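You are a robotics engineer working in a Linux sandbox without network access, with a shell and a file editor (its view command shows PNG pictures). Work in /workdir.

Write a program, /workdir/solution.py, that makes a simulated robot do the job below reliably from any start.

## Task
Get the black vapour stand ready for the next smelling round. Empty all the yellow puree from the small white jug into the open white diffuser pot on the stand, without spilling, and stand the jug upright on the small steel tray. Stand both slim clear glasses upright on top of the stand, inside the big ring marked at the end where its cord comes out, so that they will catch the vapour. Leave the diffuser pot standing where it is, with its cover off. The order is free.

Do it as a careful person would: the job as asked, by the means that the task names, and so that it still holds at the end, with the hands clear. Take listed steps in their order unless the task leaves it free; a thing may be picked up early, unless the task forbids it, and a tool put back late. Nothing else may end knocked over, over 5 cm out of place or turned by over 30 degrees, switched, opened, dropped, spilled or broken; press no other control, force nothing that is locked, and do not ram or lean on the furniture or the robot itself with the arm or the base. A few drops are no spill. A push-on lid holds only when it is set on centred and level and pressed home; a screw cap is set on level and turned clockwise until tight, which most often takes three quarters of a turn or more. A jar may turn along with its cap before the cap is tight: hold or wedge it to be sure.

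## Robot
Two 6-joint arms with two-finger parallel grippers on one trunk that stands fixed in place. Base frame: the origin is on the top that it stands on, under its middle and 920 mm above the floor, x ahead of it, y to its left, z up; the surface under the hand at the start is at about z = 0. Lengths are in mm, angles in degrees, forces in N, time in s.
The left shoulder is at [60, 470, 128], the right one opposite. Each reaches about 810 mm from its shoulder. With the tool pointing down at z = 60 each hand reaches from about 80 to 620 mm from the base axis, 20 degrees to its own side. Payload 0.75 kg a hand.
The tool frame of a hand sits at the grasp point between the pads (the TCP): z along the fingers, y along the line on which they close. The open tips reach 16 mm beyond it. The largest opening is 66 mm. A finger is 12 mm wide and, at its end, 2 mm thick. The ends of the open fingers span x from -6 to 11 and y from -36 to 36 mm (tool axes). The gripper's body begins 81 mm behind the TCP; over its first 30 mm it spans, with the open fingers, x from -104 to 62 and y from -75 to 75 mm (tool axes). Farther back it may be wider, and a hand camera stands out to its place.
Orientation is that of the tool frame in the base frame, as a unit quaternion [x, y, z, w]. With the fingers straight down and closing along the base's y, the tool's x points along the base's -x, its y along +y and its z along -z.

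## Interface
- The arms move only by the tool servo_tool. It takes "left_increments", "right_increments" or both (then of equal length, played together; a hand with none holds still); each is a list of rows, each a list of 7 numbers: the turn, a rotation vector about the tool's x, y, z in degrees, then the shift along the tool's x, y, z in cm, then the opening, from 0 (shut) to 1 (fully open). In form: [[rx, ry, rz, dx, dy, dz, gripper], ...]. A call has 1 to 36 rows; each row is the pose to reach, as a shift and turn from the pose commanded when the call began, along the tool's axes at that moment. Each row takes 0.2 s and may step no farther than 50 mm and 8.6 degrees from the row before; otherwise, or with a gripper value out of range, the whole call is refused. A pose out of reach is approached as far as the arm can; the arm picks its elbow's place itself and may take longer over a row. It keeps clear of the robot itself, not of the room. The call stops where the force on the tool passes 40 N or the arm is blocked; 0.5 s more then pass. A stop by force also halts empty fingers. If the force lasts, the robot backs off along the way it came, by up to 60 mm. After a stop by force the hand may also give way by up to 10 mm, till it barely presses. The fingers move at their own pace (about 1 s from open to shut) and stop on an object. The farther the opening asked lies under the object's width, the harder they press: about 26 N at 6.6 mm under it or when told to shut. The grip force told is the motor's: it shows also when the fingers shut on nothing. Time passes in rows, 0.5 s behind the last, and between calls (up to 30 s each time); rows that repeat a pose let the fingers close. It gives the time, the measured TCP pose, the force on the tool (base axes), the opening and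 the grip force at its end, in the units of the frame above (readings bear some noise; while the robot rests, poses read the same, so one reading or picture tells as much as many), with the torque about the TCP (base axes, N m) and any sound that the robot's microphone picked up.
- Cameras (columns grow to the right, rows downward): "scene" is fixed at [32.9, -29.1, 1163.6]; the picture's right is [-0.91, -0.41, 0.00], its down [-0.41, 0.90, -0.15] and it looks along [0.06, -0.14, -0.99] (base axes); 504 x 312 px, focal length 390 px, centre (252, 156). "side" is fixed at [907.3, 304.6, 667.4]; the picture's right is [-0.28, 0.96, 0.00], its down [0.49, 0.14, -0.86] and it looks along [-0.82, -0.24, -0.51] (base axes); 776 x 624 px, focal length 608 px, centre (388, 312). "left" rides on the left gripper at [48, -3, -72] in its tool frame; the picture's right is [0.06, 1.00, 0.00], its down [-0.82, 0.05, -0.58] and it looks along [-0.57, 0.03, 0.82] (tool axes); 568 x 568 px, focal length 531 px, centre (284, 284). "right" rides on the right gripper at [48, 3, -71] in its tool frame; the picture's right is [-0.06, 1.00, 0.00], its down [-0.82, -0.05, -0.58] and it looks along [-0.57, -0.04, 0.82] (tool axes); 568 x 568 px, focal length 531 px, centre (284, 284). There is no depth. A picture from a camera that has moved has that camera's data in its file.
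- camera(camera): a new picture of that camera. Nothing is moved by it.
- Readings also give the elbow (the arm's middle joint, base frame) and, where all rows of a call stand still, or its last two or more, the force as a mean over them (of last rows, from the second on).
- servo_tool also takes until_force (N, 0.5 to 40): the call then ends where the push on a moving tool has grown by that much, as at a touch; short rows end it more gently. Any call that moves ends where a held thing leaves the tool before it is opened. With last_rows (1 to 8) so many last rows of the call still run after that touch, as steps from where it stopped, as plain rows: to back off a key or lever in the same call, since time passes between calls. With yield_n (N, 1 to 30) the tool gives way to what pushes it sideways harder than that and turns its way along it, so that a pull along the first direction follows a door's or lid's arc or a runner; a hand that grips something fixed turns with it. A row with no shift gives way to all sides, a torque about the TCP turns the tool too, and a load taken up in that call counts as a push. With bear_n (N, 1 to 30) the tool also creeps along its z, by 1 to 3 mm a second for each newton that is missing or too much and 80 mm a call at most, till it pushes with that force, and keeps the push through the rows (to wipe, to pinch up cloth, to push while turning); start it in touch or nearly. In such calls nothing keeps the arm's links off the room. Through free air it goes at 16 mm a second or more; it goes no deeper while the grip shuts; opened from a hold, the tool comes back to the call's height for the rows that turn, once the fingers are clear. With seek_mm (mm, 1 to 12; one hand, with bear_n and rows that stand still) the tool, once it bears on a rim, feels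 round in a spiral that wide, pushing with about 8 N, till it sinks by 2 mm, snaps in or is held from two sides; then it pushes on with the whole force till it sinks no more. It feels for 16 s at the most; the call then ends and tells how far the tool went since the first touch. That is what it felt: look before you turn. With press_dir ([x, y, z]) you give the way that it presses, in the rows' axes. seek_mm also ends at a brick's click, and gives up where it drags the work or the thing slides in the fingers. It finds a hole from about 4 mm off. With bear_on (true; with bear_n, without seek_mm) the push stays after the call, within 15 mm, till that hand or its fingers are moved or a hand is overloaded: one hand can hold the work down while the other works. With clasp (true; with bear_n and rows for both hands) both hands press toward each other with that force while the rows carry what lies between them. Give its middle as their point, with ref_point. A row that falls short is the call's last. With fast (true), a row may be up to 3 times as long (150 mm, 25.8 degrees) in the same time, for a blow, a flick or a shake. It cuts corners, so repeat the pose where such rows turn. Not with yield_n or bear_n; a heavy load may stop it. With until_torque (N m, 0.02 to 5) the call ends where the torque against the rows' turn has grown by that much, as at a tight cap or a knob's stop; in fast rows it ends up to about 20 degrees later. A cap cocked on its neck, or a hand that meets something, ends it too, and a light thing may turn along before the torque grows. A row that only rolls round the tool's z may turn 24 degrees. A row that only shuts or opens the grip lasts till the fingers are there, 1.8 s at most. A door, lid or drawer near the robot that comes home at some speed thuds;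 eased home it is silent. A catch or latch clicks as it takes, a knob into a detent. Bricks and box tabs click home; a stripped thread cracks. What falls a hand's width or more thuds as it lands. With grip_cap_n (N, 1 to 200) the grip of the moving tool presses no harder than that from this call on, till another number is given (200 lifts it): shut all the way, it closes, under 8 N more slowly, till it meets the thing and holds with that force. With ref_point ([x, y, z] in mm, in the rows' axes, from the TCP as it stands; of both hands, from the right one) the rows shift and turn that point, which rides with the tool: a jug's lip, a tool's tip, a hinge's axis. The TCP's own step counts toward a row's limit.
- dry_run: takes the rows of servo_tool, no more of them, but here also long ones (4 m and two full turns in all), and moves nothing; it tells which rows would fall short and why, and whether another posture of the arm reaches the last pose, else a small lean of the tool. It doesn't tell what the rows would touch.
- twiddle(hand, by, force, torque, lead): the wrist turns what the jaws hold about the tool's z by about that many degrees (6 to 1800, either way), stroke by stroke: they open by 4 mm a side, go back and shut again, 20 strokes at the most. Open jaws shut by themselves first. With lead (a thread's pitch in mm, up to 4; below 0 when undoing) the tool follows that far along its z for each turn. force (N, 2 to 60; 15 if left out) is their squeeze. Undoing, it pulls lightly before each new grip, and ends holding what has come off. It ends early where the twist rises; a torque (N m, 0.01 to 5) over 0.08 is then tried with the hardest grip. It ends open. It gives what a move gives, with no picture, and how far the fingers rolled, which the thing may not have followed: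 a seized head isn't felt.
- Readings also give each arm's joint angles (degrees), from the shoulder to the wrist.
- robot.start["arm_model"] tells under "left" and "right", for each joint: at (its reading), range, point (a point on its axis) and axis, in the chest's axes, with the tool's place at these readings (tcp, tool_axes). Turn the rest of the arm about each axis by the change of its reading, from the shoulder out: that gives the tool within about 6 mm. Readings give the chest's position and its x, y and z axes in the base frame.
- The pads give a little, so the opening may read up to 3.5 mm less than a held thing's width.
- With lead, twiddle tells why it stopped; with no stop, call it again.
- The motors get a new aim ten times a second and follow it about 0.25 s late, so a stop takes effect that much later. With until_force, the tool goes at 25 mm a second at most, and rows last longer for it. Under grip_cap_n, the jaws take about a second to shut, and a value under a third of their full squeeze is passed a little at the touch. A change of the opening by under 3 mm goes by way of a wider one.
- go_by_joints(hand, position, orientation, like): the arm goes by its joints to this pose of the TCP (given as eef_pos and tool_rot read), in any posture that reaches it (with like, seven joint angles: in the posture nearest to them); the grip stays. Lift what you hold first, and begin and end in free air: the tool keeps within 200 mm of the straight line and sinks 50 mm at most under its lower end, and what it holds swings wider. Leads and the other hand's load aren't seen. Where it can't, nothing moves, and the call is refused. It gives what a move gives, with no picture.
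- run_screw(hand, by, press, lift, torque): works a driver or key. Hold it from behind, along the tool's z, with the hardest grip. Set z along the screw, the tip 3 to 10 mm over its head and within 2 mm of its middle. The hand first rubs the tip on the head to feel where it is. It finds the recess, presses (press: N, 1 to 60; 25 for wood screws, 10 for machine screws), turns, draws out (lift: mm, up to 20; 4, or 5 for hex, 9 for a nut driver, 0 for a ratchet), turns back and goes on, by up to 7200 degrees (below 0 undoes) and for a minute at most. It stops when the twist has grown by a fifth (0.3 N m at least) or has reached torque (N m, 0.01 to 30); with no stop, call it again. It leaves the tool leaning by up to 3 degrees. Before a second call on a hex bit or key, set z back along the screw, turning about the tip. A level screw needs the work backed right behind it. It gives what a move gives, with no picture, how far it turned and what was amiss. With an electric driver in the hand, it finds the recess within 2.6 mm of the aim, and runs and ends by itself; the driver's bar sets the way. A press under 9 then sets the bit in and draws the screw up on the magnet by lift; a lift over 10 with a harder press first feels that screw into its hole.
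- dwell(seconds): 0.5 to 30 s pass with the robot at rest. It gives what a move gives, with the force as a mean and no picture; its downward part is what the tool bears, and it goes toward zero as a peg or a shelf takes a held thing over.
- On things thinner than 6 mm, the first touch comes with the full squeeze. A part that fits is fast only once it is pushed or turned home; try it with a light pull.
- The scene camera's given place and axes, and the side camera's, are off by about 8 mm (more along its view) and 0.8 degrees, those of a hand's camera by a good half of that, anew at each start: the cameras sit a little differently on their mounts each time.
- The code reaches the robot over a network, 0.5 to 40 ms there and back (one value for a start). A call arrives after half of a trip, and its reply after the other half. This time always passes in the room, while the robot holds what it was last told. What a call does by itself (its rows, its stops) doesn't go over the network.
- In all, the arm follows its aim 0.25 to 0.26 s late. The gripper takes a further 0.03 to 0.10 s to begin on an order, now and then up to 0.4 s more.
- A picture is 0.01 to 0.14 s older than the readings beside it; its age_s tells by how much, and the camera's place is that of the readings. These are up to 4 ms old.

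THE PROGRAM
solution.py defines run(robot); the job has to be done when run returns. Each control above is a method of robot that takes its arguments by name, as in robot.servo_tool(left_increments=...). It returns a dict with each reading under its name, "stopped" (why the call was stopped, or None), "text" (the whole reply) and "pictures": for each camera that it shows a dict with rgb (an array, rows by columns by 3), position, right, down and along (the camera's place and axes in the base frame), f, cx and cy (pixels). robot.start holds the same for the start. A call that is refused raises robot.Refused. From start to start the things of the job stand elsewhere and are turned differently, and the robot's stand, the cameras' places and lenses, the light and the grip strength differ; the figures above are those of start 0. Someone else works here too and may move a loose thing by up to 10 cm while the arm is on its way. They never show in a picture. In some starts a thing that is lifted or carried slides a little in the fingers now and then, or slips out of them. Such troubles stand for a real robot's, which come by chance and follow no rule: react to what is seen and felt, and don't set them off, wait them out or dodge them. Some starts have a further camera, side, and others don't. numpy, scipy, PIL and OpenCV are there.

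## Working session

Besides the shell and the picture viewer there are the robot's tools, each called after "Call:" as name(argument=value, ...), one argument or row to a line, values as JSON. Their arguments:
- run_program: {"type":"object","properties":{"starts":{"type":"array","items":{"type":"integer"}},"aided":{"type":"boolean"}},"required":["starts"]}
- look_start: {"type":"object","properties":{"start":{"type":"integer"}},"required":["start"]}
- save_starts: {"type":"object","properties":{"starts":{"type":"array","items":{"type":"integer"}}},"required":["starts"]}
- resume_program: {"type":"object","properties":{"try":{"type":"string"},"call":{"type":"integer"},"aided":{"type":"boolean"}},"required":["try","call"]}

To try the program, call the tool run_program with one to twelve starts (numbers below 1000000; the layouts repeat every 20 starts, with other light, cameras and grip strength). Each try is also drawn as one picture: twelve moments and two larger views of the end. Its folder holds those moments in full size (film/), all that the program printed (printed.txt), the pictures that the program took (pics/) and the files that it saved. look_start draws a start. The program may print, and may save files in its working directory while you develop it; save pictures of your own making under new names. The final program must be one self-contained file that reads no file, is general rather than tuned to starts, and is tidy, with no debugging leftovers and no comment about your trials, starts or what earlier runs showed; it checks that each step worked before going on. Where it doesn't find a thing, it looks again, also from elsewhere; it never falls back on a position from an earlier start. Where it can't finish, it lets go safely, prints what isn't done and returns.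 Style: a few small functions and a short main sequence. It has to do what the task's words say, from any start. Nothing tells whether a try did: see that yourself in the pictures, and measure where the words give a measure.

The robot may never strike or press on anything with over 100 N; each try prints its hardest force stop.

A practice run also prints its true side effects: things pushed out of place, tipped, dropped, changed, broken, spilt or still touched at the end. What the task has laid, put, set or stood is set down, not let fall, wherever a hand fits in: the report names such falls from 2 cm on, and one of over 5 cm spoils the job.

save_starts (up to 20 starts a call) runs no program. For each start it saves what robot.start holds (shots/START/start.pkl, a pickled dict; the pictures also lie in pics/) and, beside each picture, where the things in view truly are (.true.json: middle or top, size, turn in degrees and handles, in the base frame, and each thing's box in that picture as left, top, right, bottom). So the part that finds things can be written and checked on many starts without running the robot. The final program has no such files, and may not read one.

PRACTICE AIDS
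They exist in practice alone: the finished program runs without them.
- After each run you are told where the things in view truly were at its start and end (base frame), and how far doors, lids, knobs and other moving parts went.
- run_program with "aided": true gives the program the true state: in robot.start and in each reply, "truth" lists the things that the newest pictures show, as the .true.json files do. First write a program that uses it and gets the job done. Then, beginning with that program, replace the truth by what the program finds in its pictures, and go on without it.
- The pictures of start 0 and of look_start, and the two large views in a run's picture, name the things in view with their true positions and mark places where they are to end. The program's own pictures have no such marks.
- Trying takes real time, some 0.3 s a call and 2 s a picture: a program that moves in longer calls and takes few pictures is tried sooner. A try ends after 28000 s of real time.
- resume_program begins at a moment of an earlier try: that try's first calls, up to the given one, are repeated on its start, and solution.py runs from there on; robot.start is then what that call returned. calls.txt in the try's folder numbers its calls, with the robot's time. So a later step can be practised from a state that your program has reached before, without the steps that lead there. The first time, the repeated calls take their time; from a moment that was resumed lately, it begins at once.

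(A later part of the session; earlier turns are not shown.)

```bash
cd /workdir && cat p5_job.py
```

```text
# ---------------------------------------------------------------- looking

EYE, GAZE = np.array([47., 0, -72]), np.array([-.454, 0, .891])  # a hand camera, and a line of sight between the fingers
TOP = {'pot': 77, 'jug': 100, 'glass': 98, 'tray': 4}
SURE = {'pot': .35, 'jug': .4, 'glass': .45, 'lying glass': .42, 'tray': .3, 'stand': .17,
        'handle': .35, 'top handle': .35}  # scores that chance hardly reaches


def viewpoints(arm, point):
    """Postures from which the hand's camera sees the point, and how poor the view from each is."""
    azimuth, pitch, distance = grid(range(0, 360, 15), (60, 75, 90, 105, 120), (240, 300, 370, 450)).T
    tools = shift(*point) @ aim(azimuth, pitch) @ shift(*-(EYE + distance[:, None] * GAZE).T)
    q = inverse(arm.hand, tools, 1)
    rays = point + np.linspace(.2, 1, 12)[:, None] * (apply(tools, EYE[None]) - point)
    hidden = (30 - to_things(rays, arm.cell.things).min(1)).clip(0)
    usable = arm.room(q, floor=CLUTTER) > arm.cell.margin
    return q[usable], (distance / 100 + np.abs(pitch - 100) / 20 + hidden / 8)[usable]


def look_at(cell, point, unlike=()):
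    """A picture of the point by the hand that sees it best, and from elsewhere than the places `unlike`."""
    options = []
    for arm in cell.arms:
        q, costs = viewpoints(arm, point)
        costs += np.abs(q - arm.joints()).max(1) / 100 + cell.random.random(len(q)) / 2
        for eye in unlike:
            costs += (130 - apart(forward(arm.hand, q) @ shift(*EYE), eye)).clip(0) / 25
        options += [(cost, arm, posture) for cost, posture in zip(costs, q)]
    if options:
        _, arm, posture = min(options, key=lambda option: option[0])
        arm.travel(posture)
        return arm.view()


def covers(view, points):
    """Which points lie well within the picture, clear of the fingers and not too far off."""
    u, v = np.moveaxis(view.pixels(points) - view.centre, -1, 0) / view.f
    rays = view.pose[:3, 3] - points
    return ((np.abs(u) < np.where(v < -.2, .44, .24)) & (np.abs(v) < .42)
            & (norm(rays, axis=1) < 480) & (rays[:, 2] > .55 * norm(rays, axis=1)))


def first_views(cell):
    """Pictures in which to seek the stand: from the fixed cameras, then from the hands, all round."""
    yield from map(cell.view, cell.fixed)
    for x, y in grid((300, -200, 50), (0, -250, 250)):
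        yield look_at(cell, np.array([x, y, POT_RIM]))


def find_stand(cell):
    """Roughly where the pot and the stand under it are."""
    for view in filter(None, first_views(cell)):
        for _, pot in search([view], 'pot', around(shift(z=PLATE), 700, STEP['pot']), 4, 0 if view.motors is None else 25)[:2]:
            score, stand = search([view], 'stand', around(pot @ shift(z=-PLATE), 215, STEP['stand']))[0]
            if score > SURE['stand']:
                return shift(*pot[:2, 3], PLATE), shift(z=-stand[2, 3]) @ stand
    raise Trouble('the stand with the pot was not seen')


def take_bearings(cell):
    """Find the pot and the stand, and by looking at pot and jug from varied postures, the errors of arms and cameras."""
    cell.things['pot'], cell.things['stand'] = find_stand(cell)
    views = [cell.view(camera) for camera in cell.fixed]
    rough = {'pot': cell.things['pot'], 'stand': cell.things['stand'], 'jug': search(views, 'jug', table_spots(cell, 'jug'))[0][1]}
    marks = [('pot', 'jug')] * len(views)
    for arm in reversed(cell.arms):
        visited = [arm.joints()]
        for name in ('pot', 'pot', 'pot', 'pot', 'jug', 'jug'):
            q, poorness = viewpoints(arm, rough[name][:3, 3] + (0, 0, TOP[name]))
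            if len(q):
                novelty = norm((q[:, None] - visited) * (1, 1, 1, 1.5, 1.5, .3), axis=2).min(1)
                visited.append(q[(novelty - 14 * poorness + cell.random.normal(0, 5, len(q))).argmax()])
                arm.travel(visited[-1])
                views.append(cell.view(arm.hand, arm.motors()))
                marks.append([name])
    poses, errors = calibrate(views, marks, rough)
    cell.things.update(pot=poses['pot'], stand=poses['stand'])
    cell.errors.update(errors)
    cell.margin, cell.overview = 25, views[:len(cell.fixed)]


def on_plate(cell, points):
    return (np.abs(apply(inv(cell.things['stand']), points)[:, :2]) < (215, 110)).all(1)


def on_table(cell, points):
    return apply(inv(cell.things['stand']), points)[:, 1] > -400


def on_tray(cell, points):
    return (np.abs(apply(inv(cell.things.get('tray', shift(9e3))), points)[:, :2]) < (62, 57)).all(1)


def free_spots(cell, name, near, reach):
    """Places on table, tray or stand, within reach of `near`, where the thing could be standing."""
    spots = around(near, reach, STEP[kind_of(name)])
    spots[:, 2] = np.where(on_plate(cell, spots) & (kind_of(name) == 'glass'), PLATE, TRAY_FLOOR * on_tray(cell, spots))
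    return spots[to_things(spots + (0, 0, 20), cell.without(name, 'tray', 'jug' if name == 'tray' else name)) > 15]


def table_spots(cell, name):
    """The free spots on the robot's side of the table."""
    spots = free_spots(cell, name, cell.things['stand'] @ shift(100, -150), 600)
    return spots[on_table(cell, spots)]


def is_standing(pose):
    return pose[2, 2] > .5


def recognise(view, looks, spots):
    """The best match at the spots: its score in terms of a sure one, and its pose."""
    matches = []
    for look in looks:
        _, thinned = np.unique((spots - spots[0] + .5) // STEP[look], axis=0, return_index=True)
        score, pose = search([view], look, spots[thinned])[0]
        matches.append((score / SURE[look], pose))
        if matches[-1][0] > 1.3:
            break
    return max(matches, key=lambda match: match[0])


def examine(cell, name, looks, view, spots):
    """The thing's pose and a picture of it, if it is at one of the spots; in doubt a second picture has to agree."""
    kind = kind_of(name)
    sureness, pose = recognise(view, looks, spots)
    if sureness > 1.3 and is_standing(pose) and norm(pose[:3, 3] - spots[0]) < 40:
        return pose, view
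    if sureness > .8:
        middle = pose if is_standing(pose) else pose @ inv(LAID)
        view = look_at(cell, middle[:3, 3] + (0, 0, TOP[kind] if is_standing(pose) else 20), [view.pose])
        again, seen = recognise(view, looks, around(middle, 30, STEP[kind])) if view else (0, pose)
        if again + sureness > 2 and apart(seen, pose) < 10:
            return seen, view


def seek(cell, name, looks, spots):
    """Look at the spots in their order, starting over from elsewhere and going farther each time."""
    top, eyes = (0, 0, TOP[kind_of(name)]), []
    for pictures in (3, 8, 30):
        left, earlier = spots, list(eyes)
        while len(left) and len(eyes) < len(earlier) + pictures:
            view, seen = look_at(cell, left[0] + top, earlier), norm(left - left[0], axis=1) < 40
            if view:
                eyes.append(view.pose)
                seen |= covers(view, left + top)
                found = examine(cell, name, looks, view, left[seen])
                if found:
                    return found
            left = left[~seen]
    raise Trouble(f'the {name} was not seen')


def find(cell, name):
    """Find a thing, from where it last was outward, else where the fixed cameras suggest; gives a picture of it."""
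    kind, last = kind_of(name), cell.things.pop(name, None)
    spots = table_spots(cell, name)
    if last is None:
        hints = search(cell.overview, kind, spots[spots[:, 2] < PLATE], 8)
        order = np.min([norm(spots - pose[:3, 3], axis=1) + 12 * k for k, (_, pose) in enumerate(hints)], 0)
    else:
        order = norm(spots[:, :2] - last[:2, 3], axis=1)
    looks = [kind] + ['lying glass'] * (kind == 'glass' and name in cell.handled)
    cell.things[name], view = seek(cell, name, looks, spots[order.argsort()])
    return view


def glance(cell, name):
    """Follow a big thing with the fixed cameras; gives whether it has been moved."""
    kind, last = kind_of(name), cell.things[name]
    views = [cell.view(camera) for camera in cell.fixed]
    for view, arm in product(views, cell.arms):
        if arm.held:
            view.ignore(apply(arm.pose() @ inv(arm.grip), circle(42, 100)))
    score, pose = search(views, kind, around(last, 130, STEP[kind]))[0]
    if apart(pose, last) > 8 and score > max(.9 * SURE[kind], refine(views, kind, last, (4, 4, 0, 0, 0, 0))[0] + .08):
        cell.things[name] = pose
    return apart(cell.things[name], last) > 0


# ---------------------------------------------------------------- picking up and setting down

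BACK, HIGH, LIFT = 80., 200., 165.  # how far a hand backs off, and how high it and its load then rise
OPENING, WIDTH = {'jug': .5, 'glass': 1.}, {'jug': (5, 18), 'glass': (27, 41)}
ENOUGH, AMPLE = 5., 20.  # clearances
YAW = np.arange(0, 360, 10.)


def raised(poses, height):
    return shift(z=(height - poses[..., 2, 3]).clip(0)) @ poses


def way_in(tools):
    """The tool's way down from above, and in along its own axis."""
    before = tools @ shift(z=-BACK)
    return np.stack([raised(before, HIGH), raised(before, HIGH - 50), before, tools @ shift(z=-BACK / 2), tools], -3)


def access(arm, name, places, grip):
    """For each bend of the wrist and place: the room to take or leave the thing there, and the postures above it."""
    gap = 66 * OPENING[kind_of(name)]
    empty, room = arm.postures(way_in(places @ grip), gap=gap, without=[name])
    ups = np.stack([shift(z=35.) @ places, raised(places, LIFT - 50), raised(places, LIFT)], -3) @ grip
    loaded, loaded_room = arm.postures(ups, gap=gap / 2, load=name, grip=grip)
    return np.minimum(room, loaded_room), empty[..., 0, :], loaded[..., -1, :]


def best(merits):
    return np.unravel_index(merits.argmax(), merits.shape)


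def sight(arm, name, place, grip):
    """Where the thing before the hand now is; trouble if it has left its place."""
    look, reach, pivot = 'glass', (12, 12, 0, 0, 0, 0), np.eye(4)
    if not is_standing(place):
        look, reach, pivot = 'lying glass', (6, 12, 0, 0, 0, 6), inv(LAID)
    elif name == 'jug':
        look, reach = ('handle', (12, 0, 9, 0, 0, 0)) if grip[2, 2] > -.7 else ('top handle', (6, 12, 0, 0, 0, 0))
    score, seen = refine([arm.view()], look, place, reach, pivot)
    if score < .7 * SURE[look] or apart(seen, place) > 11:
        raise Trouble(f'the {name} is not seen where it was')
    return seen


def grasp(arm, name, place, grip, above):
    """Come down by the posture `above`, make sure the thing is still at its place, and shut the fingers on it."""
    arm.travel(above)
    if name == 'jug' and glance(arm.cell, name):
        raise Trouble('the jug has been moved')
    arm.errand = name, place @ grip
    arm.cell.handled.add(name)
    arm.jaws(OPENING[kind_of(name)])
    for back, mm in ((BACK, 20), (35., 12)):
        arm.slide(place @ grip @ shift(z=-back), mm)
        arm.settle(place @ grip @ shift(z=-back), 3)
        place = sight(arm, name, place, grip)
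    arm.slide(place @ grip, 7)
    arm.settle(place @ grip, 2)
    arm.grip = inv(place) @ arm.pose()
    arm.grip = arm.grip @ shift(y=difference(arm.grip, grip)[1])
    arm.jaws(0)
    arm.held = name
    check_hold(arm)


def holds(arm):
    narrow, wide = WIDTH[kind_of(arm.held)]
    return narrow < arm.read('grip_width') < wide


def check_hold(arm):
    if not holds(arm):
        raise Trouble(f'the {arm.held} is not in the fingers')


def lift(arm):
    place = arm.pose() @ inv(arm.grip)
    arm.slide(shift(z=30.) @ place @ arm.grip, 6)
    check_hold(arm)
    arm.slide(raised(place, LIFT) @ arm.grip)
    check_hold(arm)


def set_down(arm, place):
    """Lower the load till the place bears it: the hand then stops sinking and feels a push."""
    tool, level = place @ arm.grip, 48.
    arm.errand = arm.held, tool
    arm.slide(shift(z=level) @ tool)
    check_hold(arm)
    free = arm.read('wrist_force')[2]
    for _ in range(25):
        error = arm.error(tool)
        height, step = -error[0, 2], np.clip(-error[0, 2] - 13, 4, 12)
        if height < -16:
            break
        if height > 16:
            free = max(free, arm.read('wrist_force')[2])
        if height > 5:
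            arm.bias[:2] += .5 * error[0, :2].clip(-6, 6)
        level -= step
        arm.slide(shift(z=level) @ tool, 3)
        if arm.read('wrist_force')[2] > free + 4 and height + arm.error(tool)[0, 2] < .75 * step:
            return check_hold(arm)
    raise Trouble(f'the {arm.held} met no ground')


def let_go(arm):
    """Open the fingers, back out the way they came and rise."""
    name, tool = arm.errand
    if arm.held:
        arm.cell.things[name], tool = arm.pose() @ inv(arm.grip), arm.pose()
    arm.jaws(OPENING[kind_of(name)])
    arm.held, arm.errand, arm.bias, way = None, None, np.zeros(6), way_in(tool)
    if arm.pose()[2, 3] < way[0, 2, 3] - 15:
        arm.slide(way[2], 10)
        arm.slide(way[0], 20)
        arm.settle(way[0], 10)
    arm.jaws(1.)


def carry(arm, room, postures, dislikes=0.):
    """Carry the load to the best of the roomy postures that it can get to upright; gives that one's index."""
    merit = np.where(room > ENOUGH, room.clip(max=AMPLE) - dislikes - np.abs(postures - arm.joints()).max(-1) / 15, -999)
    for _ in range(4):
        k = best(merit)
        if merit[k] > -999:
            try:
                arm.way_to(postures[k], arm.joints(), arm.held, arm.grip)
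            except Trouble:
                merit[np.abs(postures - postures[k]).max(-1) < 30] = -999
            else:
                arm.travel(postures[k])
                check_hold(arm)
                return k[1]
    raise Trouble(f'the {arm.held} cannot be brought to its place')


def feel(arm):
    """See how the load now lies in the fingers; gives whether it has shifted much."""
    pose, pivot = arm.pose() @ inv(arm.grip), shift(*arm.grip[:3, 3])
    if arm.held == 'jug':
        witnesses = [(arm.cell.view(camera), 'held jug') for camera in arm.cell.fixed]
        seen = track(witnesses + [(arm.view(), 'held handle')], pose, np.array([1.5, 3, 6, 12, 6, 6]), pivot)
    else:
        witnesses = [(arm.view(), 'glass')]
        seen = track(witnesses, pose, np.array([3, 1, 6, 1, 7, 1]), pivot)
    if max(view.score(look, seen[None], .5) for view, look in witnesses) < .33:
        return False
    arm.grip = inv(seen) @ arm.pose()
    return np.abs(difference(pose @ pivot, seen @ pivot)).max() > 7


def bring(arm, options):
    """Carry the load to the best of the options, choosing anew if it has shifted on the way."""
    for _ in range(3):
        choice = carry(arm, *options())
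        if not feel(arm):
            break
    return choice


def put(arm, places, dislikes=0.):
    """Set the load down on one of the places. A jug that has rolled in the fingers may land leaning, and rights itself."""
    leans = np.array([0., -9, 9, -18, 18] if arm.held == 'jug' else [0.])
    dislikes = (np.zeros((len(places), 1)) + np.reshape(dislikes, (-1, 1)) + np.abs(leans) / 1.5).ravel()
    places = (places[:, None] @ shift(z=np.abs(leans) / 2) @ turn('x', leans)).reshape(-1, 4, 4)
    set_down(arm, places[bring(arm, lambda: (*access(arm, arm.held, places, arm.grip)[::2], dislikes))])
    let_go(arm)


def spare_places(cell, name, near, rest=np.eye(4)):
    """Free places on the table about `near`, and how little each is liked."""
    spots = around(shift(*near[:2, 3]), 250, 40)
    spots = spots[(to_things(spots, cell.without(name)) > 60) & on_table(cell, spots)]
    places = (shift(*spots.T)[:, None] @ turn('z', YAW[::3])).reshape(-1, 4, 4)
    return places @ rest, apart(places, near) / 20 + 8 * cell.random.random(len(places))


def recover(cell):
    """Set what is still held down on a free place near where it was, and get the hands clear."""
    for arm in cell.arms:
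        if arm.held and holds(arm):
            lift(arm)
            was = cell.things[arm.held]
            put(arm, *spare_places(cell, arm.held, was, np.eye(4) if is_standing(was) else LAID))
        elif arm.errand:
            let_go(arm)


# ---------------------------------------------------------------- the jug

LIP, TILTS = np.array([39., 0, 99]), np.arange(0, 131, 5.)
HOLDS = [(shift(-71, 0, 65) @ aim(90 * side, pitch) @ shift(-2, 0, 1), abs(pitch - 17) / 2)
         for side in (1, -1) for pitch in (16, 23, 30, 38)]  # one finger through the handle, and how little each is liked
PINCHES = [shift(-55, 0, 88) @ aim(0, pitch) @ turn('z', roll) for pitch in (90, 70, 105, 50) for roll in (0, 180)]


def pouring(pot, azimuths):
    """The jug's poses as it tips about its lip, which comes down over the pot's mouth."""
    height = np.interp(TILTS, (0, 45, 70, 140), (130, 60, 27, 22)) + POT_RIM
    back = np.interp(TILTS, (0, 70, 100, 140), (36, 12, 8, 0))
    return shift(*pot[:2, 3]) @ turn('z', azimuths)[..., None, :, :] @ shift(-back, 0, height) @ turn('y', TILTS) @ shift(*-LIP)


def pour_access(arm, grip):
    """For each bend and azimuth: the room to pour, and the posture in which it begins."""
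    tools = pouring(arm.cell.things['pot'], YAW)[:, ::2] @ grip
    q, room = arm.postures(tools, gap=12, load='jug', grip=grip, without=['pot'])
    room = np.minimum(room, arm.postures(tools, gap=12, without=['jug'])[1])
    return np.fmin(room, (q[..., 2].min(-1) - STRETCHED) / 2), q[..., 0, :]


def tray_places(cell):
    return shift(*cell.things['tray'][:2, 3], TRAY_FLOOR) @ turn('z', YAW)


def jug_holds(cell, places):
    """For each arm and hold: the merit of taking the jug at the places, given that it must pour and reach the tray."""
    for arm in cell.arms:
        for grip, dislike in HOLDS:
            later = np.minimum(pour_access(arm, grip)[0].max(1), access(arm, 'jug', tray_places(cell), grip)[0].max(1))
            if later.max() > ENOUGH:
                room, above, _ = access(arm, 'jug', places, grip)
                room = np.minimum(room, later.max())
                merit = room.clip(max=AMPLE) - dislike - 3 * (later < AMPLE)[:, None]
                yield np.where(room > ENOUGH, merit, -99), arm, grip, above


def turn_jug(cell):
    """Pinch the top of the handle and slide the jug round on the table, to where a hand can take it."""
    jug = cell.things['jug']
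    moves = grid((0, -45, 45), (0, -45, 45), [0], [0], [0], range(-150, 151, 15))
    places = jug @ nudge(moves)
    merits = np.max([np.full(len(places), -99)] + [merit.max(0) for merit, *_ in jug_holds(cell, places)], 0)
    merits = merits - norm(moves * (.12, .12, 0, 0, 0, .04), axis=1)
    for k in np.argsort(-merits)[:min(40, (merits > -50).sum())]:
        path = jug @ nudge(np.outer(np.linspace(0, 1, 10), moves[k]))
        for arm in cell.arms:
            for grip in PINCHES:
                q, room = arm.postures(way_in(path[[0, -1]] @ grip), gap=33, without=['jug'])
                room = np.minimum(room.min(1), arm.postures(path @ grip, gap=12, load='jug', grip=grip, floor=-50)[1])
                if room.max() > 2 * ENOUGH:
                    grasp(arm, 'jug', jug, grip, q[room.argmax(), 0, 0])
                    arm.follow(jug @ nudge(np.outer(np.linspace(0, 1, 36), moves[k])) @ arm.grip)
                    return let_go(arm)
    raise Trouble('no hand can take the jug where it stands')


def take_jug(cell):
    """Take the jug by its handle, turning it first where it must be."""
    for _ in range(3):
        jug = cell.things['jug']
        options = list(jug_holds(cell, jug[None]))
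        if options and max(option[0].max() for option in options) > ENOUGH:
            merit, arm, grip, above = max(options, key=lambda option: option[0].max())
            grasp(arm, 'jug', jug, grip, above[best(merit)])
            lift(arm)
            return arm
        turn_jug(cell)
        find(cell, 'jug')
    raise Trouble('the jug could not be turned to a hand')


def pour(cell, arm):
    """Tip the jug over the pot stage by stage, let it drain, and right it again whatever happens."""
    azimuth, done = YAW[bring(arm, lambda: pour_access(arm, arm.grip))], 0
    if glance(cell, 'pot'):
        azimuth = YAW[bring(arm, lambda: pour_access(arm, arm.grip))]
    jugs = pouring(cell.things['pot'], azimuth)
    try:
        for end in np.searchsorted(TILTS, (5, 30, 50, *range(65, 140, 10))):
            arm.follow(jugs[done:end] @ arm.grip)
            done = end
            check_hold(arm)
            if TILTS[end - 1] in (45, 60):
                feel(arm)
            arm.settle(jugs[end - 1] @ arm.grip, 5)
        cell.call('dwell', seconds=6)
    finally:
        arm.bias[2] = max(arm.bias[2], 0) + 15
        arm.follow(jugs[done::-1] @ arm.grip)


def is_full(view, jug):
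    """Whether puree shows on the jug's floor, in a picture from above."""
    mouth = np.zeros(view.light.shape, np.uint8)
    cv2.fillPoly(mouth, [np.int32(view.pixels(apply(jug, circle(25, 100))))], 1)
    return view.tints['yellow'][mouth > 0].mean() > .08


def serve_jug(cell):
    """Look at the jug and do what it still needs; gives whether it was done already."""
    if 'tray' not in cell.things or glance(cell, 'tray'):
        find(cell, 'tray')
    full = is_full(find(cell, 'jug'), cell.things['jug'])
    if not full and apart(cell.things['jug'], cell.things['tray']) < 28:
        return True
    arm = take_jug(cell)
    feel(arm)
    if full:
        pour(cell, arm)
    glance(cell, 'tray')
    put(arm, tray_places(cell))
    return False


# ---------------------------------------------------------------- the glasses

GLASS_GRIPS = [(shift(z=72) @ aim(0, pitch) @ turn('z', roll) @ shift(-3), (90 - pitch) / 6 + roll / 90)
               for pitch in (90, 75, 60, 45) for roll in (0, 180)]
LYING_GRIPS = [(shift(-6, 0, z) @ aim(0, pitch) @ turn('z', roll), abs(pitch - 40) / 5)
               for z, pitch in ((60, 40), (60, 55), (60, 25), (49, 0), (30, -30)) for roll in (0, 180)]
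GLASS_YAW = np.arange(0, 360, 20.)


def ring_places(cell, name):
    """Places for a glass well inside the ring, clear of what stands there, and how little each is liked."""
    ring = cell.things['stand'] @ RING
    radius, angle = grid((0, 30, 50, 62, 72), range(0, 360, 20)).T
    spots = ring @ turn('z', angle) @ shift(radius)
    gap = to_things(spots[:, None, :3, 3] + (0, 0, 40), cell.without(name, 'stand'))[:, 0] - 20
    keep = (gap > 10) & ((radius > 0) | (angle == 0))
    dislike = (radius - 50).clip(0) / 4 + (25 - gap).clip(0) / 3
    return (spots[keep, None] @ turn('z', GLASS_YAW)).reshape(-1, 4, 4), np.repeat(dislike[keep], len(GLASS_YAW))


def move_glass(cell, name, places, dislikes):
    """Bring the glass to one of the places by the best arm and grip; gives False if there is none."""
    glass, options = cell.things[name], []
    picks, grips = (glass @ turn('z', GLASS_YAW), GLASS_GRIPS) if is_standing(glass) else (glass[None], LYING_GRIPS)
    for arm in cell.arms:
        for grip, dislike in grips:
            room, above, _ = access(arm, name, picks, grip)
            if room.max() > ENOUGH and AMPLE - dislike > max([option[0] for option in options], default=-99):
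                later = access(arm, name, places, grip)[0]
                later = np.where(later > ENOUGH, later.clip(max=AMPLE) - dislikes, -999).max(1, initial=-999)
                merit = (room.clip(max=AMPLE) + later[:, None]) / 2 - dislike - np.abs(above[..., [3, 5]]).sum(-1) / 100
                merit = np.where(room > ENOUGH, merit + cell.random.random(), -999)
                options.append((merit.max(), arm, grip, picks[best(merit)[1]], above[best(merit)]))
    merit, arm, grip, pick, above = max(options, key=lambda option: option[0], default=[-999] * 5)
    if merit > -99:
        grasp(arm, name, pick, grip, above)
        lift(arm)
        put(arm, places, dislikes)
    return merit > -99


def serve_glass(cell, name):
    """Look at the glass and stand it in the ring, or else somewhere handier; gives whether it stood there already."""
    find(cell, name)
    glass, ring = cell.things[name], cell.things['stand'] @ RING
    if is_standing(glass) and apart(glass, ring) < 78 and glass[2, 3] > PLATE / 2:
        return True
    if not (move_glass(cell, name, *ring_places(cell, name)) or move_glass(cell, name, *spare_places(cell, name, ring))
            or move_glass(cell, name, *spare_places(cell, name, ring, LAID))):
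        raise Trouble(f'no hand can take the {name}')
    return False


# ---------------------------------------------------------------- the job

GLASSES = 'first glass', 'second glass'
GOALS = [('empty the jug and stand it on the tray', serve_jug)] + [
    (f'stand the {name} in the ring', serve_glass, name) for name in GLASSES]


def survey(cell):
    if not cell.overview:
        take_bearings(cell)
    for name in ('tray', 'jug', *GLASSES):
        if name not in cell.things:
            find(cell, name)
    return True


def park(cell):
    for arm in cell.arms:
        arm.travel(PARKED)
    return True


def achieve(cell, goal, step, *arguments):
    """Repeat a step till it reports that its goal is met, getting out of any trouble in between."""
    for _ in range(5):
        try:
            recover(cell)
            if step(cell, *arguments):
                return True
        except Trouble as trouble:
            print(f'{goal}: {trouble}')
    return False


def run(robot):
    cell, undone = Cell(robot), [goal[0] for goal in GOALS]
    if achieve(cell, 'find the things', survey):
        for _ in ('do', 'check'):
            undone = [goal[0] for goal in GOALS if not achieve(cell, *goal)]
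    if not achieve(cell, 'get the hands clear', park):
        undone.append('get the hands clear')
    print('Not done: ' + '; '.join(undone) if undone else 'All done.')
```

```bash
cd /workdir && cat dbg.py build.sh lg.sh && ./build.sh
```

```text
# ================= development tracing (not part of the final program)
import time as _time, pickle as _pickle, functools as _ft, traceback as _tb, os as _os
np.set_printoptions(precision=1, suppress=True, linewidth=220)
_S = {'cell': None, 'views': [], 'depth': 0, 't0': _time.time(), 'truth': {}, 'n': 0}
def _say(*a): print('%5.0f %4.0f #%d' % (_S['cell'].reading['time'] if _S['cell'] else 0, _time.time() - _S['t0'], _S['n']), ' ' * _S['depth'], *a)
def _p(T): return '(%.1f %.1f %.1f y%.0f t%.1f)' % (*T[:3, 3], np.degrees(np.arctan2(T[1, 0], T[0, 0])), np.degrees(np.arccos(min(1, T[2, 2]))))
def _f(a):
    if isinstance(a, np.ndarray): return _p(a) if a.shape == (4, 4) else str(a) if a.size <= 12 else 'arr%d' % len(a)
    if isinstance(a, Arm): return a.hand
    if isinstance(a, View): return '%s@%d' % (a.camera, a.number)
    if isinstance(a, (list, tuple)): return '[' + ' '.join(_f(x) for x in a[:3]) + ']'
    if isinstance(a, (float, np.floating)): return '%.2f' % a
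    if isinstance(a, dict): return ' '.join('%s=%s' % (k, _f(v)) for k, v in a.items())
    return '' if isinstance(a, Cell) else str(a)
def _trace(owner, name, enter=False, after=None, quiet_inside=False):
    get = (lambda: owner[name]) if isinstance(owner, dict) else (lambda: getattr(owner, name))
    try: f = get()
    except (KeyError, AttributeError): return
    @_ft.wraps(f)
    def g(*a, **k):
        if _S.get('quiet'): return f(*a, **k)
        if enter: _say('>', name, *map(_f, a))
        _S['depth'] += enter; _S['quiet'] = quiet_inside
        try: r = f(*a, **k)
        except Trouble as e:
            if enter: _say('!', name, e)
            raise
        finally: _S['depth'] -= enter; _S['quiet'] = False
        if after: _say(name, after(r, *a))
        elif not enter: _say(name, *map(_f, a), '->', _f(r))
        return r
    owner.__setitem__(name, g) if isinstance(owner, dict) else setattr(owner, name, g)
_G = globals()
for _n in 'take_bearings find seek glance grasp lift set_down let_go turn_jug take_jug pour serve_jug serve_glass put sight'.split(): _trace(_G, _n, True)
_trace(_G, 'search', quiet_inside=True); _trace(_G, 'refine'); _trace(_G, 'calibrate', quiet_inside=True, after=lambda r, *a: _f(r[0]) + ' ' + _f(r[1]))
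_trace(Arm, 'travel', after=lambda r, a, q: '%s %s at %s' % (a.hand, q, a.pose()[:3, 3]))
_trace(Arm, 'settle', after=lambda r, a, p, *x: 'err %s bias %s' % (difference(a.pose(), p), a.bias))
_trace(Arm, 'jaws', after=lambda r, a, o: 'w %s f %s' % (a.read('grip_width'), a.read('grasp_force')))
_trace(Arm, 'slide', after=lambda r, a, p, *x: 'to %s err %s F %s w %s' % (p[:3, 3], a.pose()[:3, 3] - p[:3, 3], a.read('wrist_force'), a.read('grip_width')))
_trace(_G, 'is_full', after=lambda r, *a: str(r))
_trace(_G, 'feel', after=lambda r, a: 'grip %s thing %s' % (difference(np.eye(4), a.grip)[:3], _p(a.pose() @ inv(a.grip))))
def _truth(r):
    for t in r.get('truth') or []:
        if t['name'] in ('milk jug', 'aroma glass', 'mist diffuser', 'catch tray'):
            key = (t['name'], tuple(t.get('centre', t.get('top'))), t.get('yaw'), t.get('tilt'))
            if key not in _S['truth']:
                _S['truth'][key] = 1; _say('   TRUTH', *key)
_init, _call, _view = Cell.__init__, Cell.call, Cell.view
def _i(self, robot):
    _init(self, robot); _S['cell'] = self
    camera = robot.camera
    class R:
        def __getattr__(s, n): return getattr(robot, n)
        def camera(s, **k): r = camera(**k); _S['n'] += 1; _truth(r); return r
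    self.robot = R()
def _c(self, control, **k):
    r = _call(self, control, **k); _S['n'] += 1
    if r: _say('STOPPED', r, '|', self.reading['left_wrist_force'], self.reading['right_wrist_force'])
    for l in self.reading['text'].split('\n'):
        if any(w in l.lower() for w in ('sound', 'hear', 'thud', 'short')): _say('TEXT', l[:200])
    return r
def _v(self, camera, motors=None):
    v = _view(self, camera, motors); v.number = len(_S['views'])
    _S['views'].append(dict(camera=camera, motors=motors, told=v.told, pose=v.pose, f=v.f, centre=v.centre, jpg=cv2.imencode('.png', v.rgb[..., ::-1])[1], things=dict(self.things),
                            held=[(a.held, a.grip, a.pose()) for a in self.arms if a.held]))
    return v
Cell.__init__, Cell.call, Cell.view = _i, _c, _v
_run = run
def run(robot):
    try: _run(robot)
    except Exception: print(_tb.format_exc()[-900:])
    _say('END', _f(_S['cell'].things)); print('=' * 2600)
    _pickle.dump(dict(views=_S['views'], errors=_S['cell'].errors, things=_S['cell'].things), open('log.pkl', 'wb'))
#!/bin/bash
cd /workdir
cat p1_geometry.py p2_room.py p3_vision.py p4_arm.py p5_job.py > sol.py
if [ "$1" = final ]; then cp sol.py solution.py; else cat sol.py dbg.py > solution.py; fi
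python3 -m py_compile solution.py && wc -l sol.py
#!/bin/bash
# lg.sh RUN START [from-pattern] [to-pattern]
f=/workdir/runs/$(printf %03d $1)_start$2/printed.txt
awk -v a="${3:-.}" -v b="${4:-NEVERMATCH}" '$0~a{p=1} p&&$0~b{exit} p' $f | grep -v -E "slide|settle|travel|> seek|^\.$|====" | sed -E 's/ +/ /g' | cut -c1-${W:-170}
1249 sol.py
```

```bash
cd /workdir && sed -i "s/serve_jug serve_glass put sight'/serve_jug serve_glass put sight move_glass'/" dbg.py && ./build.sh
```

```text
1249 sol.py
```

Call:
run_program(
  starts=[7,8,25,9],
  aided=true,
)

```text
start 7: the program ran to its end; ended at 409 s after 302 calls; force stops 0; side effects: none; picture: runs/011_start7/film.png
truly, at the start (base frame, mm): milk jug middle [43.0, 239.0, 50.0], turned -99.0 degrees; mist diffuser middle [-150.0, 129.0, 114.0], turned 121.0 degrees; catch tray top [-157.0, 366.0, 4.0], turned 169.0 degrees; aroma glass middle [10.0, 135.0, 49.0], turned 140.0 degrees; second vapour ring top [-196.0, 77.0, 75.0], turned 90.0 degrees; aroma glass middle [98.0, 70.0, 49.0], turned -67.0 degrees
truly, at the end (base frame, mm): milk jug middle [-156.0, 350.0, 54.0], turned -91.0 degrees; mist diffuser middle [-150.0, 129.0, 114.0], turned 121.0 degrees; catch tray top [-157.0, 366.0, 4.0], turned 169.0 degrees; aroma glass middle [-177.0, 28.0, 124.0], turned 172.0 degrees; second vapour ring top [-196.0, 77.0, 75.0], turned 90.0 degrees; aroma glass middle [-245.0, 69.0, 124.0], turned -116.0 degrees
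truly, parts that move: second mist switch turns from 0 (shut) to 50 (open) degrees: -0 at the start, -0 to -0 on the way, -0 at the end; first mist switch turns from 0 (shut) to 50 (open) degrees: -0 at the start, -0 to -0 on the way, -0 at the end
======================================================================================================================================================================================================================================================================================================================================================================================================================================================================================================================================================================================================================================================================================================================================================================================================================================================================================================================================================================================================================================================================================================================================================================================================================================================================================================================================================================================================================================================================================================================================================================================================================================================================================================================================================================================================================================================================================================================================================================================================================================================================================================================================================================================================================================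=============================================================================================================================================================================================================================================================================================================================================================

start 8: the program ran to its end; ended at 252 s after 172 calls; force stops 1, the hardest at 40 N; side effects: milk jug is still touched; picture: runs/011_start8/film.png
truly, at the start (base frame, mm): milk jug middle [86.0, -180.0, 50.0], turned -135.0 degrees; mist diffuser middle [263.0, 169.0, 114.0], turned -152.0 degrees; catch tray top [259.0, -122.0, 4.0], turned -112.0 degrees; aroma glass middle [69.0, 106.0, 49.0], turned -176.0 degrees; second vapour ring top [296.0, 123.0, 75.0], turned -90.0 degrees; aroma glass middle [-3.0, 246.0, 49.0], turned 146.0 degrees; black photo camera middle [275.0, -468.0, 56.0], turned -165.0 degrees; diffuser cover middle [480.0, 430.0, 52.0], turned -90.0 degrees; black vapour stand middle [296.0, 230.0, 43.0], turned -90.0 degrees; water test tube middle [591.0, 459.0, 54.0], turned -92.0 degrees; pear juice test tube middle [592.0, 487.0, 54.0], turned -92.0 degrees; water test tube middle [590.0, 432.0, 54.0], turned -92.0 degrees; water test tube middle [606.0, -451.0, 54.0], turned -91.0 degrees; water test tube middle [607.0, -424.0, 54.0], turned -91.0 degrees; pencil middle [280.0, 725.0, 4.0], turned -2.0 degrees; black vapour stand cord middle [456.0, -386.0, -48.0]
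truly, at the end (base frame, mm): milk jug middle [58.0, 292.0, 181.0], turned -154.0 degrees; mist diffuser middle [263.0, 169.0, 114.0], turned -152.0 degrees; catch tray top [259.0, -122.0, 4.0], turned -112.0 degrees; aroma glass middle [69.0, 106.0, 49.0], turned -176.0 degrees; second vapour ring top [296.0, 123.0, 75.0], turned -90.0 degrees; aroma glass middle [-3.0, 246.0, 49.0], turned 146.0 degrees; second mist switch middle [187.0, 130.0, 30.0], turned to -0.0 degrees (shut 0.0, open 50.0); diffuser cover middle [480.0, 430.0, 52.0], turned -90.0 degrees; black vapour stand middle [296.0, 230.0, 43.0], turned -90.0 degrees; water test tube middle [591.0, 459.0, 54.0], turned -92.0 degrees; water test tube middle [590.0, 432.0, 54.0], turned -92.0 degrees; pear juice test tube middle [592.0, 487.0, 54.0], turned -92.0 degrees; pencil middle [280.0, 725.0, 4.0], turned -2.0 degrees; lime syrup test tube middle [614.0, 458.0, 54.0], turned -92.0 degrees; lime syrup test tube middle [613.0, 431.0, 54.0], turned -92.0 degrees; black tasting cup middle [585.0, 606.0, 50.0], turned -90.0 degrees
truly, parts that move: second mist switch turns from 0 (shut) to 50 (open) degrees: -0 at the start, -0 to -0 on the way, -0 at the end; first mist switch turns from 0 (shut) to 50 (open) degrees: -0 at the start, -0 to -0 on the way, -0 at the end
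================================================================================================================================================================================================================================================================================================================================================================================================================================================================================================================================================================================================================================================================================================================================================================================================================================================================================================================================================================================================================================================================================================================================================================================================================================================================================================================================================================================================================================================================================================================================================================================================================================================================================================================================================================================================================================================================================================================================================================================================================================================================================================================================================================================================================================================================================================================================================================================================================================================================================================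===================================================================================================

start 25: the program ran to its end; ended at 336 s after 243 calls; force stops 0; side effects: none; picture: runs/011_start25/film.png
truly, at the start (base frame, mm): milk jug middle [95.0, -235.0, 50.0], turned 134.0 degrees; mist diffuser middle [302.0, 153.0, 114.0], turned 146.0 degrees; catch tray top [261.0, -219.0, 4.0], turned 177.0 degrees; aroma glass middle [103.0, 28.0, 49.0], turned -72.0 degrees; second vapour ring top [296.0, 73.0, 75.0], turned -90.0 degrees; aroma glass middle [31.0, 112.0, 49.0], turned 115.0 degrees; black photo camera middle [275.0, -518.0, 56.0], turned -165.0 degrees; diffuser cover middle [480.0, 380.0, 52.0], turned -90.0 degrees; first mist switch middle [187.0, 280.0, 30.0], turned to -0.0 degrees (shut 0.0, open 50.0); pencil middle [280.0, 675.0, 4.0], turned -2.0 degrees; pear juice test tube middle [592.0, 437.0, 54.0], turned -92.0 degrees; water test tube middle [591.0, 409.0, 54.0], turned -92.0 degrees; black vapour stand middle [296.0, 180.0, 43.0], turned -90.0 degrees; water test tube middle [590.0, 382.0, 54.0], turned -92.0 degrees; black vapour stand cord middle [456.0, -436.0, -48.0]; water test tube middle [607.0, -474.0, 54.0], turned -91.0 degrees
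truly, at the end (base frame, mm): milk jug middle [247.0, -208.0, 54.0], turned 120.0 degrees; mist diffuser middle [302.0, 153.0, 114.0], turned 146.0 degrees; catch tray top [261.0, -219.0, 4.0], turned 177.0 degrees; aroma glass middle [251.0, 49.0, 124.0], turned -61.0 degrees; second vapour ring top [296.0, 73.0, 75.0], turned -90.0 degrees; aroma glass middle [342.0, 83.0, 124.0], turned 126.0 degrees; black photo camera middle [275.0, -518.0, 56.0], turned -165.0 degrees; diffuser cover middle [480.0, 380.0, 52.0], turned -90.0 degrees; first mist switch middle [187.0, 280.0, 30.0], turned to -0.0 degrees (shut 0.0, open 50.0); pencil middle [280.0, 675.0, 4.0], turned -2.0 degrees; water test tube middle [591.0, 409.0, 54.0], turned -92.0 degrees; water test tube middle [590.0, 382.0, 54.0], turned -92.0 degrees; black vapour stand cord middle [456.0, -436.0, -48.0]; black tasting cup middle [585.0, 556.0, 50.0], turned -90.0 degrees; water test tube middle [607.0, -474.0, 54.0], turned -91.0 degrees; water test tube middle [606.0, -501.0, 54.0], turned -91.0 degrees
truly, parts that move: first mist switch turns from 0 (shut) to 50 (open) degrees: -0 at the start, -0 to -0 on the way, -0 at the end; second mist switch turns from 0 (shut) to 50 (open) degrees: -0 at the start, -0 to -0 on the way, -0 at the end
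================================================================================================================================================================================================================================================================================================================================================================================================================================================================================================================================================================================================================================================================================================================================================================================================================================================================================================================================================================================================================================================================================================================================================================================================================================================================================================================================================================================================================================================================================================================================================================================================================================================================================================================================================================================================================================================================================================================================================================================================================================================================================================================================================================================================================================================================================================================================================================================================================================================================================================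===================================================================================================

start 9: the program ran to its end; ended at 567 s after 436 calls; force stops 0; side effects: none; picture: runs/011_start9/film.png
truly, at the start (base frame, mm): milk jug middle [151.0, -268.0, 50.0], turned -88.0 degrees; mist diffuser middle [288.0, 58.0, 114.0], turned -42.0 degrees; catch tray top [272.0, -256.0, 4.0], turned 93.0 degrees; aroma glass middle [98.0, 60.0, 49.0], turned -79.0 degrees; second vapour ring top [296.0, 23.0, 75.0], turned -90.0 degrees; aroma glass middle [136.0, 218.0, 49.0], turned 111.0 degrees; black photo camera middle [275.0, -568.0, 56.0], turned -165.0 degrees; diffuser cover middle [480.0, 330.0, 52.0], turned -90.0 degrees; pencil middle [280.0, 625.0, 4.0], turned -2.0 degrees; grinder catch tray middle [272.0, -256.0, 7.0], turned 93.0 degrees; black tasting cup middle [585.0, 506.0, 50.0], turned -90.0 degrees; black vapour stand cord middle [456.0, -486.0, -48.0]; pear juice test tube middle [592.0, 387.0, 54.0], turned -92.0 degrees; pear juice test tube middle [607.0, -496.0, 54.0], turned -91.0 degrees; water test tube middle [607.0, -524.0, 54.0], turned -91.0 degrees; water test tube middle [591.0, 359.0, 54.0], turned -92.0 degrees
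truly, at the end (base frame, mm): milk jug middle [262.0, -242.0, 54.0], turned 132.0 degrees; mist diffuser middle [288.0, 58.0, 114.0], turned -42.0 degrees; aroma glass middle [261.0, -11.0, 124.0], turned -89.0 degrees; second vapour ring top [296.0, 23.0, 75.0], turned -90.0 degrees; aroma glass middle [366.0, 35.0, 124.0], turned 100.0 degrees; black photo camera middle [275.0, -568.0, 56.0], turned -165.0 degrees; diffuser cover middle [480.0, 330.0, 52.0], turned -90.0 degrees; pencil middle [280.0, 625.0, 4.0], turned -2.0 degrees; grinder catch tray middle [272.0, -256.0, 7.0], turned 93.0 degrees; black tasting cup middle [585.0, 506.0, 50.0], turned -90.0 degrees; black vapour stand cord middle [456.0, -486.0, -48.0]; pear juice test tube middle [592.0, 387.0, 54.0], turned -92.0 degrees; pear juice test tube middle [607.0, -496.0, 54.0], turned -91.0 degrees; water test tube middle [607.0, -524.0, 54.0], turned -91.0 degrees; water test tube middle [591.0, 359.0, 54.0], turned -92.0 degrees; water test tube middle [606.0, -551.0, 54.0], turned -91.0 degrees
truly, parts that move: first mist switch turns from 0 (shut) to 50 (open) degrees: -0 at the start, -0 to -0 on the way, -0 at the end; second mist switch turns from 0 (shut) to 50 (open) degrees: -0 at the start, -0 to -0 on the way, -0 at the end
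================================================================================================================================================================================================================================================================================================================================================================================================================================================================================================================================================================================================================================================================================================================================================================================================================================================================================================================================================================================================================================================================================================================================================================================================================================================================================================================================================================================================================================================================================================================================================================================================================================================================================================================================================================================================================================================================================================================================================================================================================================================================================================================================================================================================================================================================================================================================================================================================================================================================================================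===================================================================================================
```

```bash
cd /workdir && W=200 ./lg.sh 11 8 "> serve_jug" | head -90
```

```text
(no output)
```

View /workdir/runs/011_start8/film.png

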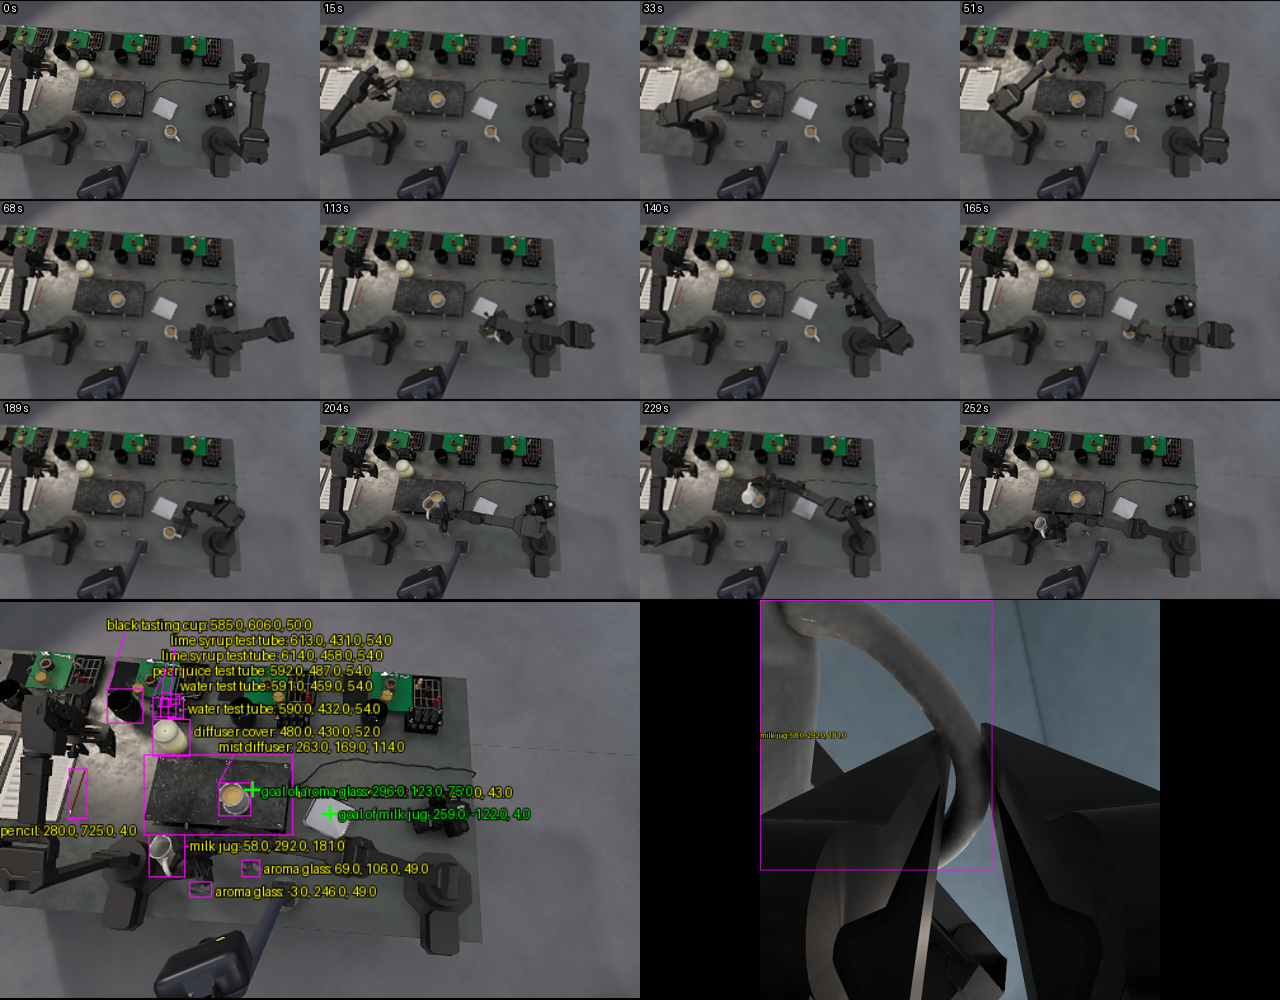

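```bash
cd /workdir && sed -E 's/ +/ /g' runs/011_start8/printed.txt | grep -v "====" | tail -60 | cut -c1-220
```

```text
empty the jug and stand it on the tray: a place is out of the right arm's reach
 252 465 #171 > lift right
 252 465 #171 ! lift a place is out of the right arm's reach
empty the jug and stand it on the tray: a place is out of the right arm's reach
 252 465 #171 > lift right
 252 465 #171 ! lift a place is out of the right arm's reach
empty the jug and stand it on the tray: a place is out of the right arm's reach
 252 465 #171 > lift right
 252 465 #171 ! lift a place is out of the right arm's reach
empty the jug and stand it on the tray: a place is out of the right arm's reach
 252 465 #171 > lift right
 252 465 #171 ! lift a place is out of the right arm's reach
empty the jug and stand it on the tray: a place is out of the right arm's reach
 252 465 #171 > lift right
 252 465 #171 ! lift a place is out of the right arm's reach
stand the first glass in the ring: a place is out of the right arm's reach
 252 465 #171 > lift right
 252 465 #171 ! lift a place is out of the right arm's reach
stand the first glass in the ring: a place is out of the right arm's reach
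 252 465 #171 > lift right
 252 465 #171 ! lift a place is out of the right arm's reach
stand the first glass in the ring: a place is out of the right arm's reach
 252 465 #171 > lift right
 252 465 #171 ! lift a place is out of the right arm's reach
stand the first glass in the ring: a place is out of the right arm's reach
 252 465 #171 > lift right
 252 465 #171 ! lift a place is out of the right arm's reach
stand the first glass in the ring: a place is out of the right arm's reach
 252 465 #171 > lift right
 252 465 #171 ! lift a place is out of the right arm's reach
stand the second glass in the ring: a place is out of the right arm's reach
 252 465 #171 > lift right
 252 465 #171 ! lift a place is out of the right arm's reach
stand the second glass in the ring: a place is out of the right arm's reach
 252 465 #171 > lift right
 252 465 #171 ! lift a place is out of the right arm's reach
stand the second glass in the ring: a place is out of the right arm's reach
 252 465 #171 > lift right
 252 465 #171 ! lift a place is out of the right arm's reach
stand the second glass in the ring: a place is out of the right arm's reach
 252 465 #171 > lift right
 252 465 #171 ! lift a place is out of the right arm's reach
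stand the second glass in the ring: a place is out of the right arm's reach
 252 465 #171 > lift right
 252 465 #171 ! lift a place is out of the right arm's reach
get the hands clear: a place is out of the right arm's reach
 252 465 #171 > lift right
 252 465 #171 ! lift a place is out of the right arm's reach
get the hands clear: a place is out of the right arm's reach
 252 465 #171 > lift right
 252 465 #171 ! lift a place is out of the right arm's reach
get the hands clear: a place is out of the right arm's reach
 252 465 #171 > lift right
 252 465 #171 ! lift a place is out of the right arm's reach
get the hands clear: a place is out of the right arm's reach
 252 465 #171 > lift right
 252 465 #171 ! lift a place is out of the right arm's reach
get the hands clear: a place is out of the right arm's reach
Not done: empty the jug and stand it on the tray; stand the first glass in the ring; stand the second glass in the ring; get the hands clear
 252 465 #171 END robot=(0.0 0.0 0.0 y0 t0.0) pot=(265.1 169.6 75.0 y0 t0.0) stand=(297.2 230.2 0.0 y-90 t0.0) tray=(262.3 -121.2 0.0 y68 t0.0) first glass=(-0.5 251.3 0.0 y0 t0.0) second glass=(72.6 108.3 0.0 y0 t0.0) j
```

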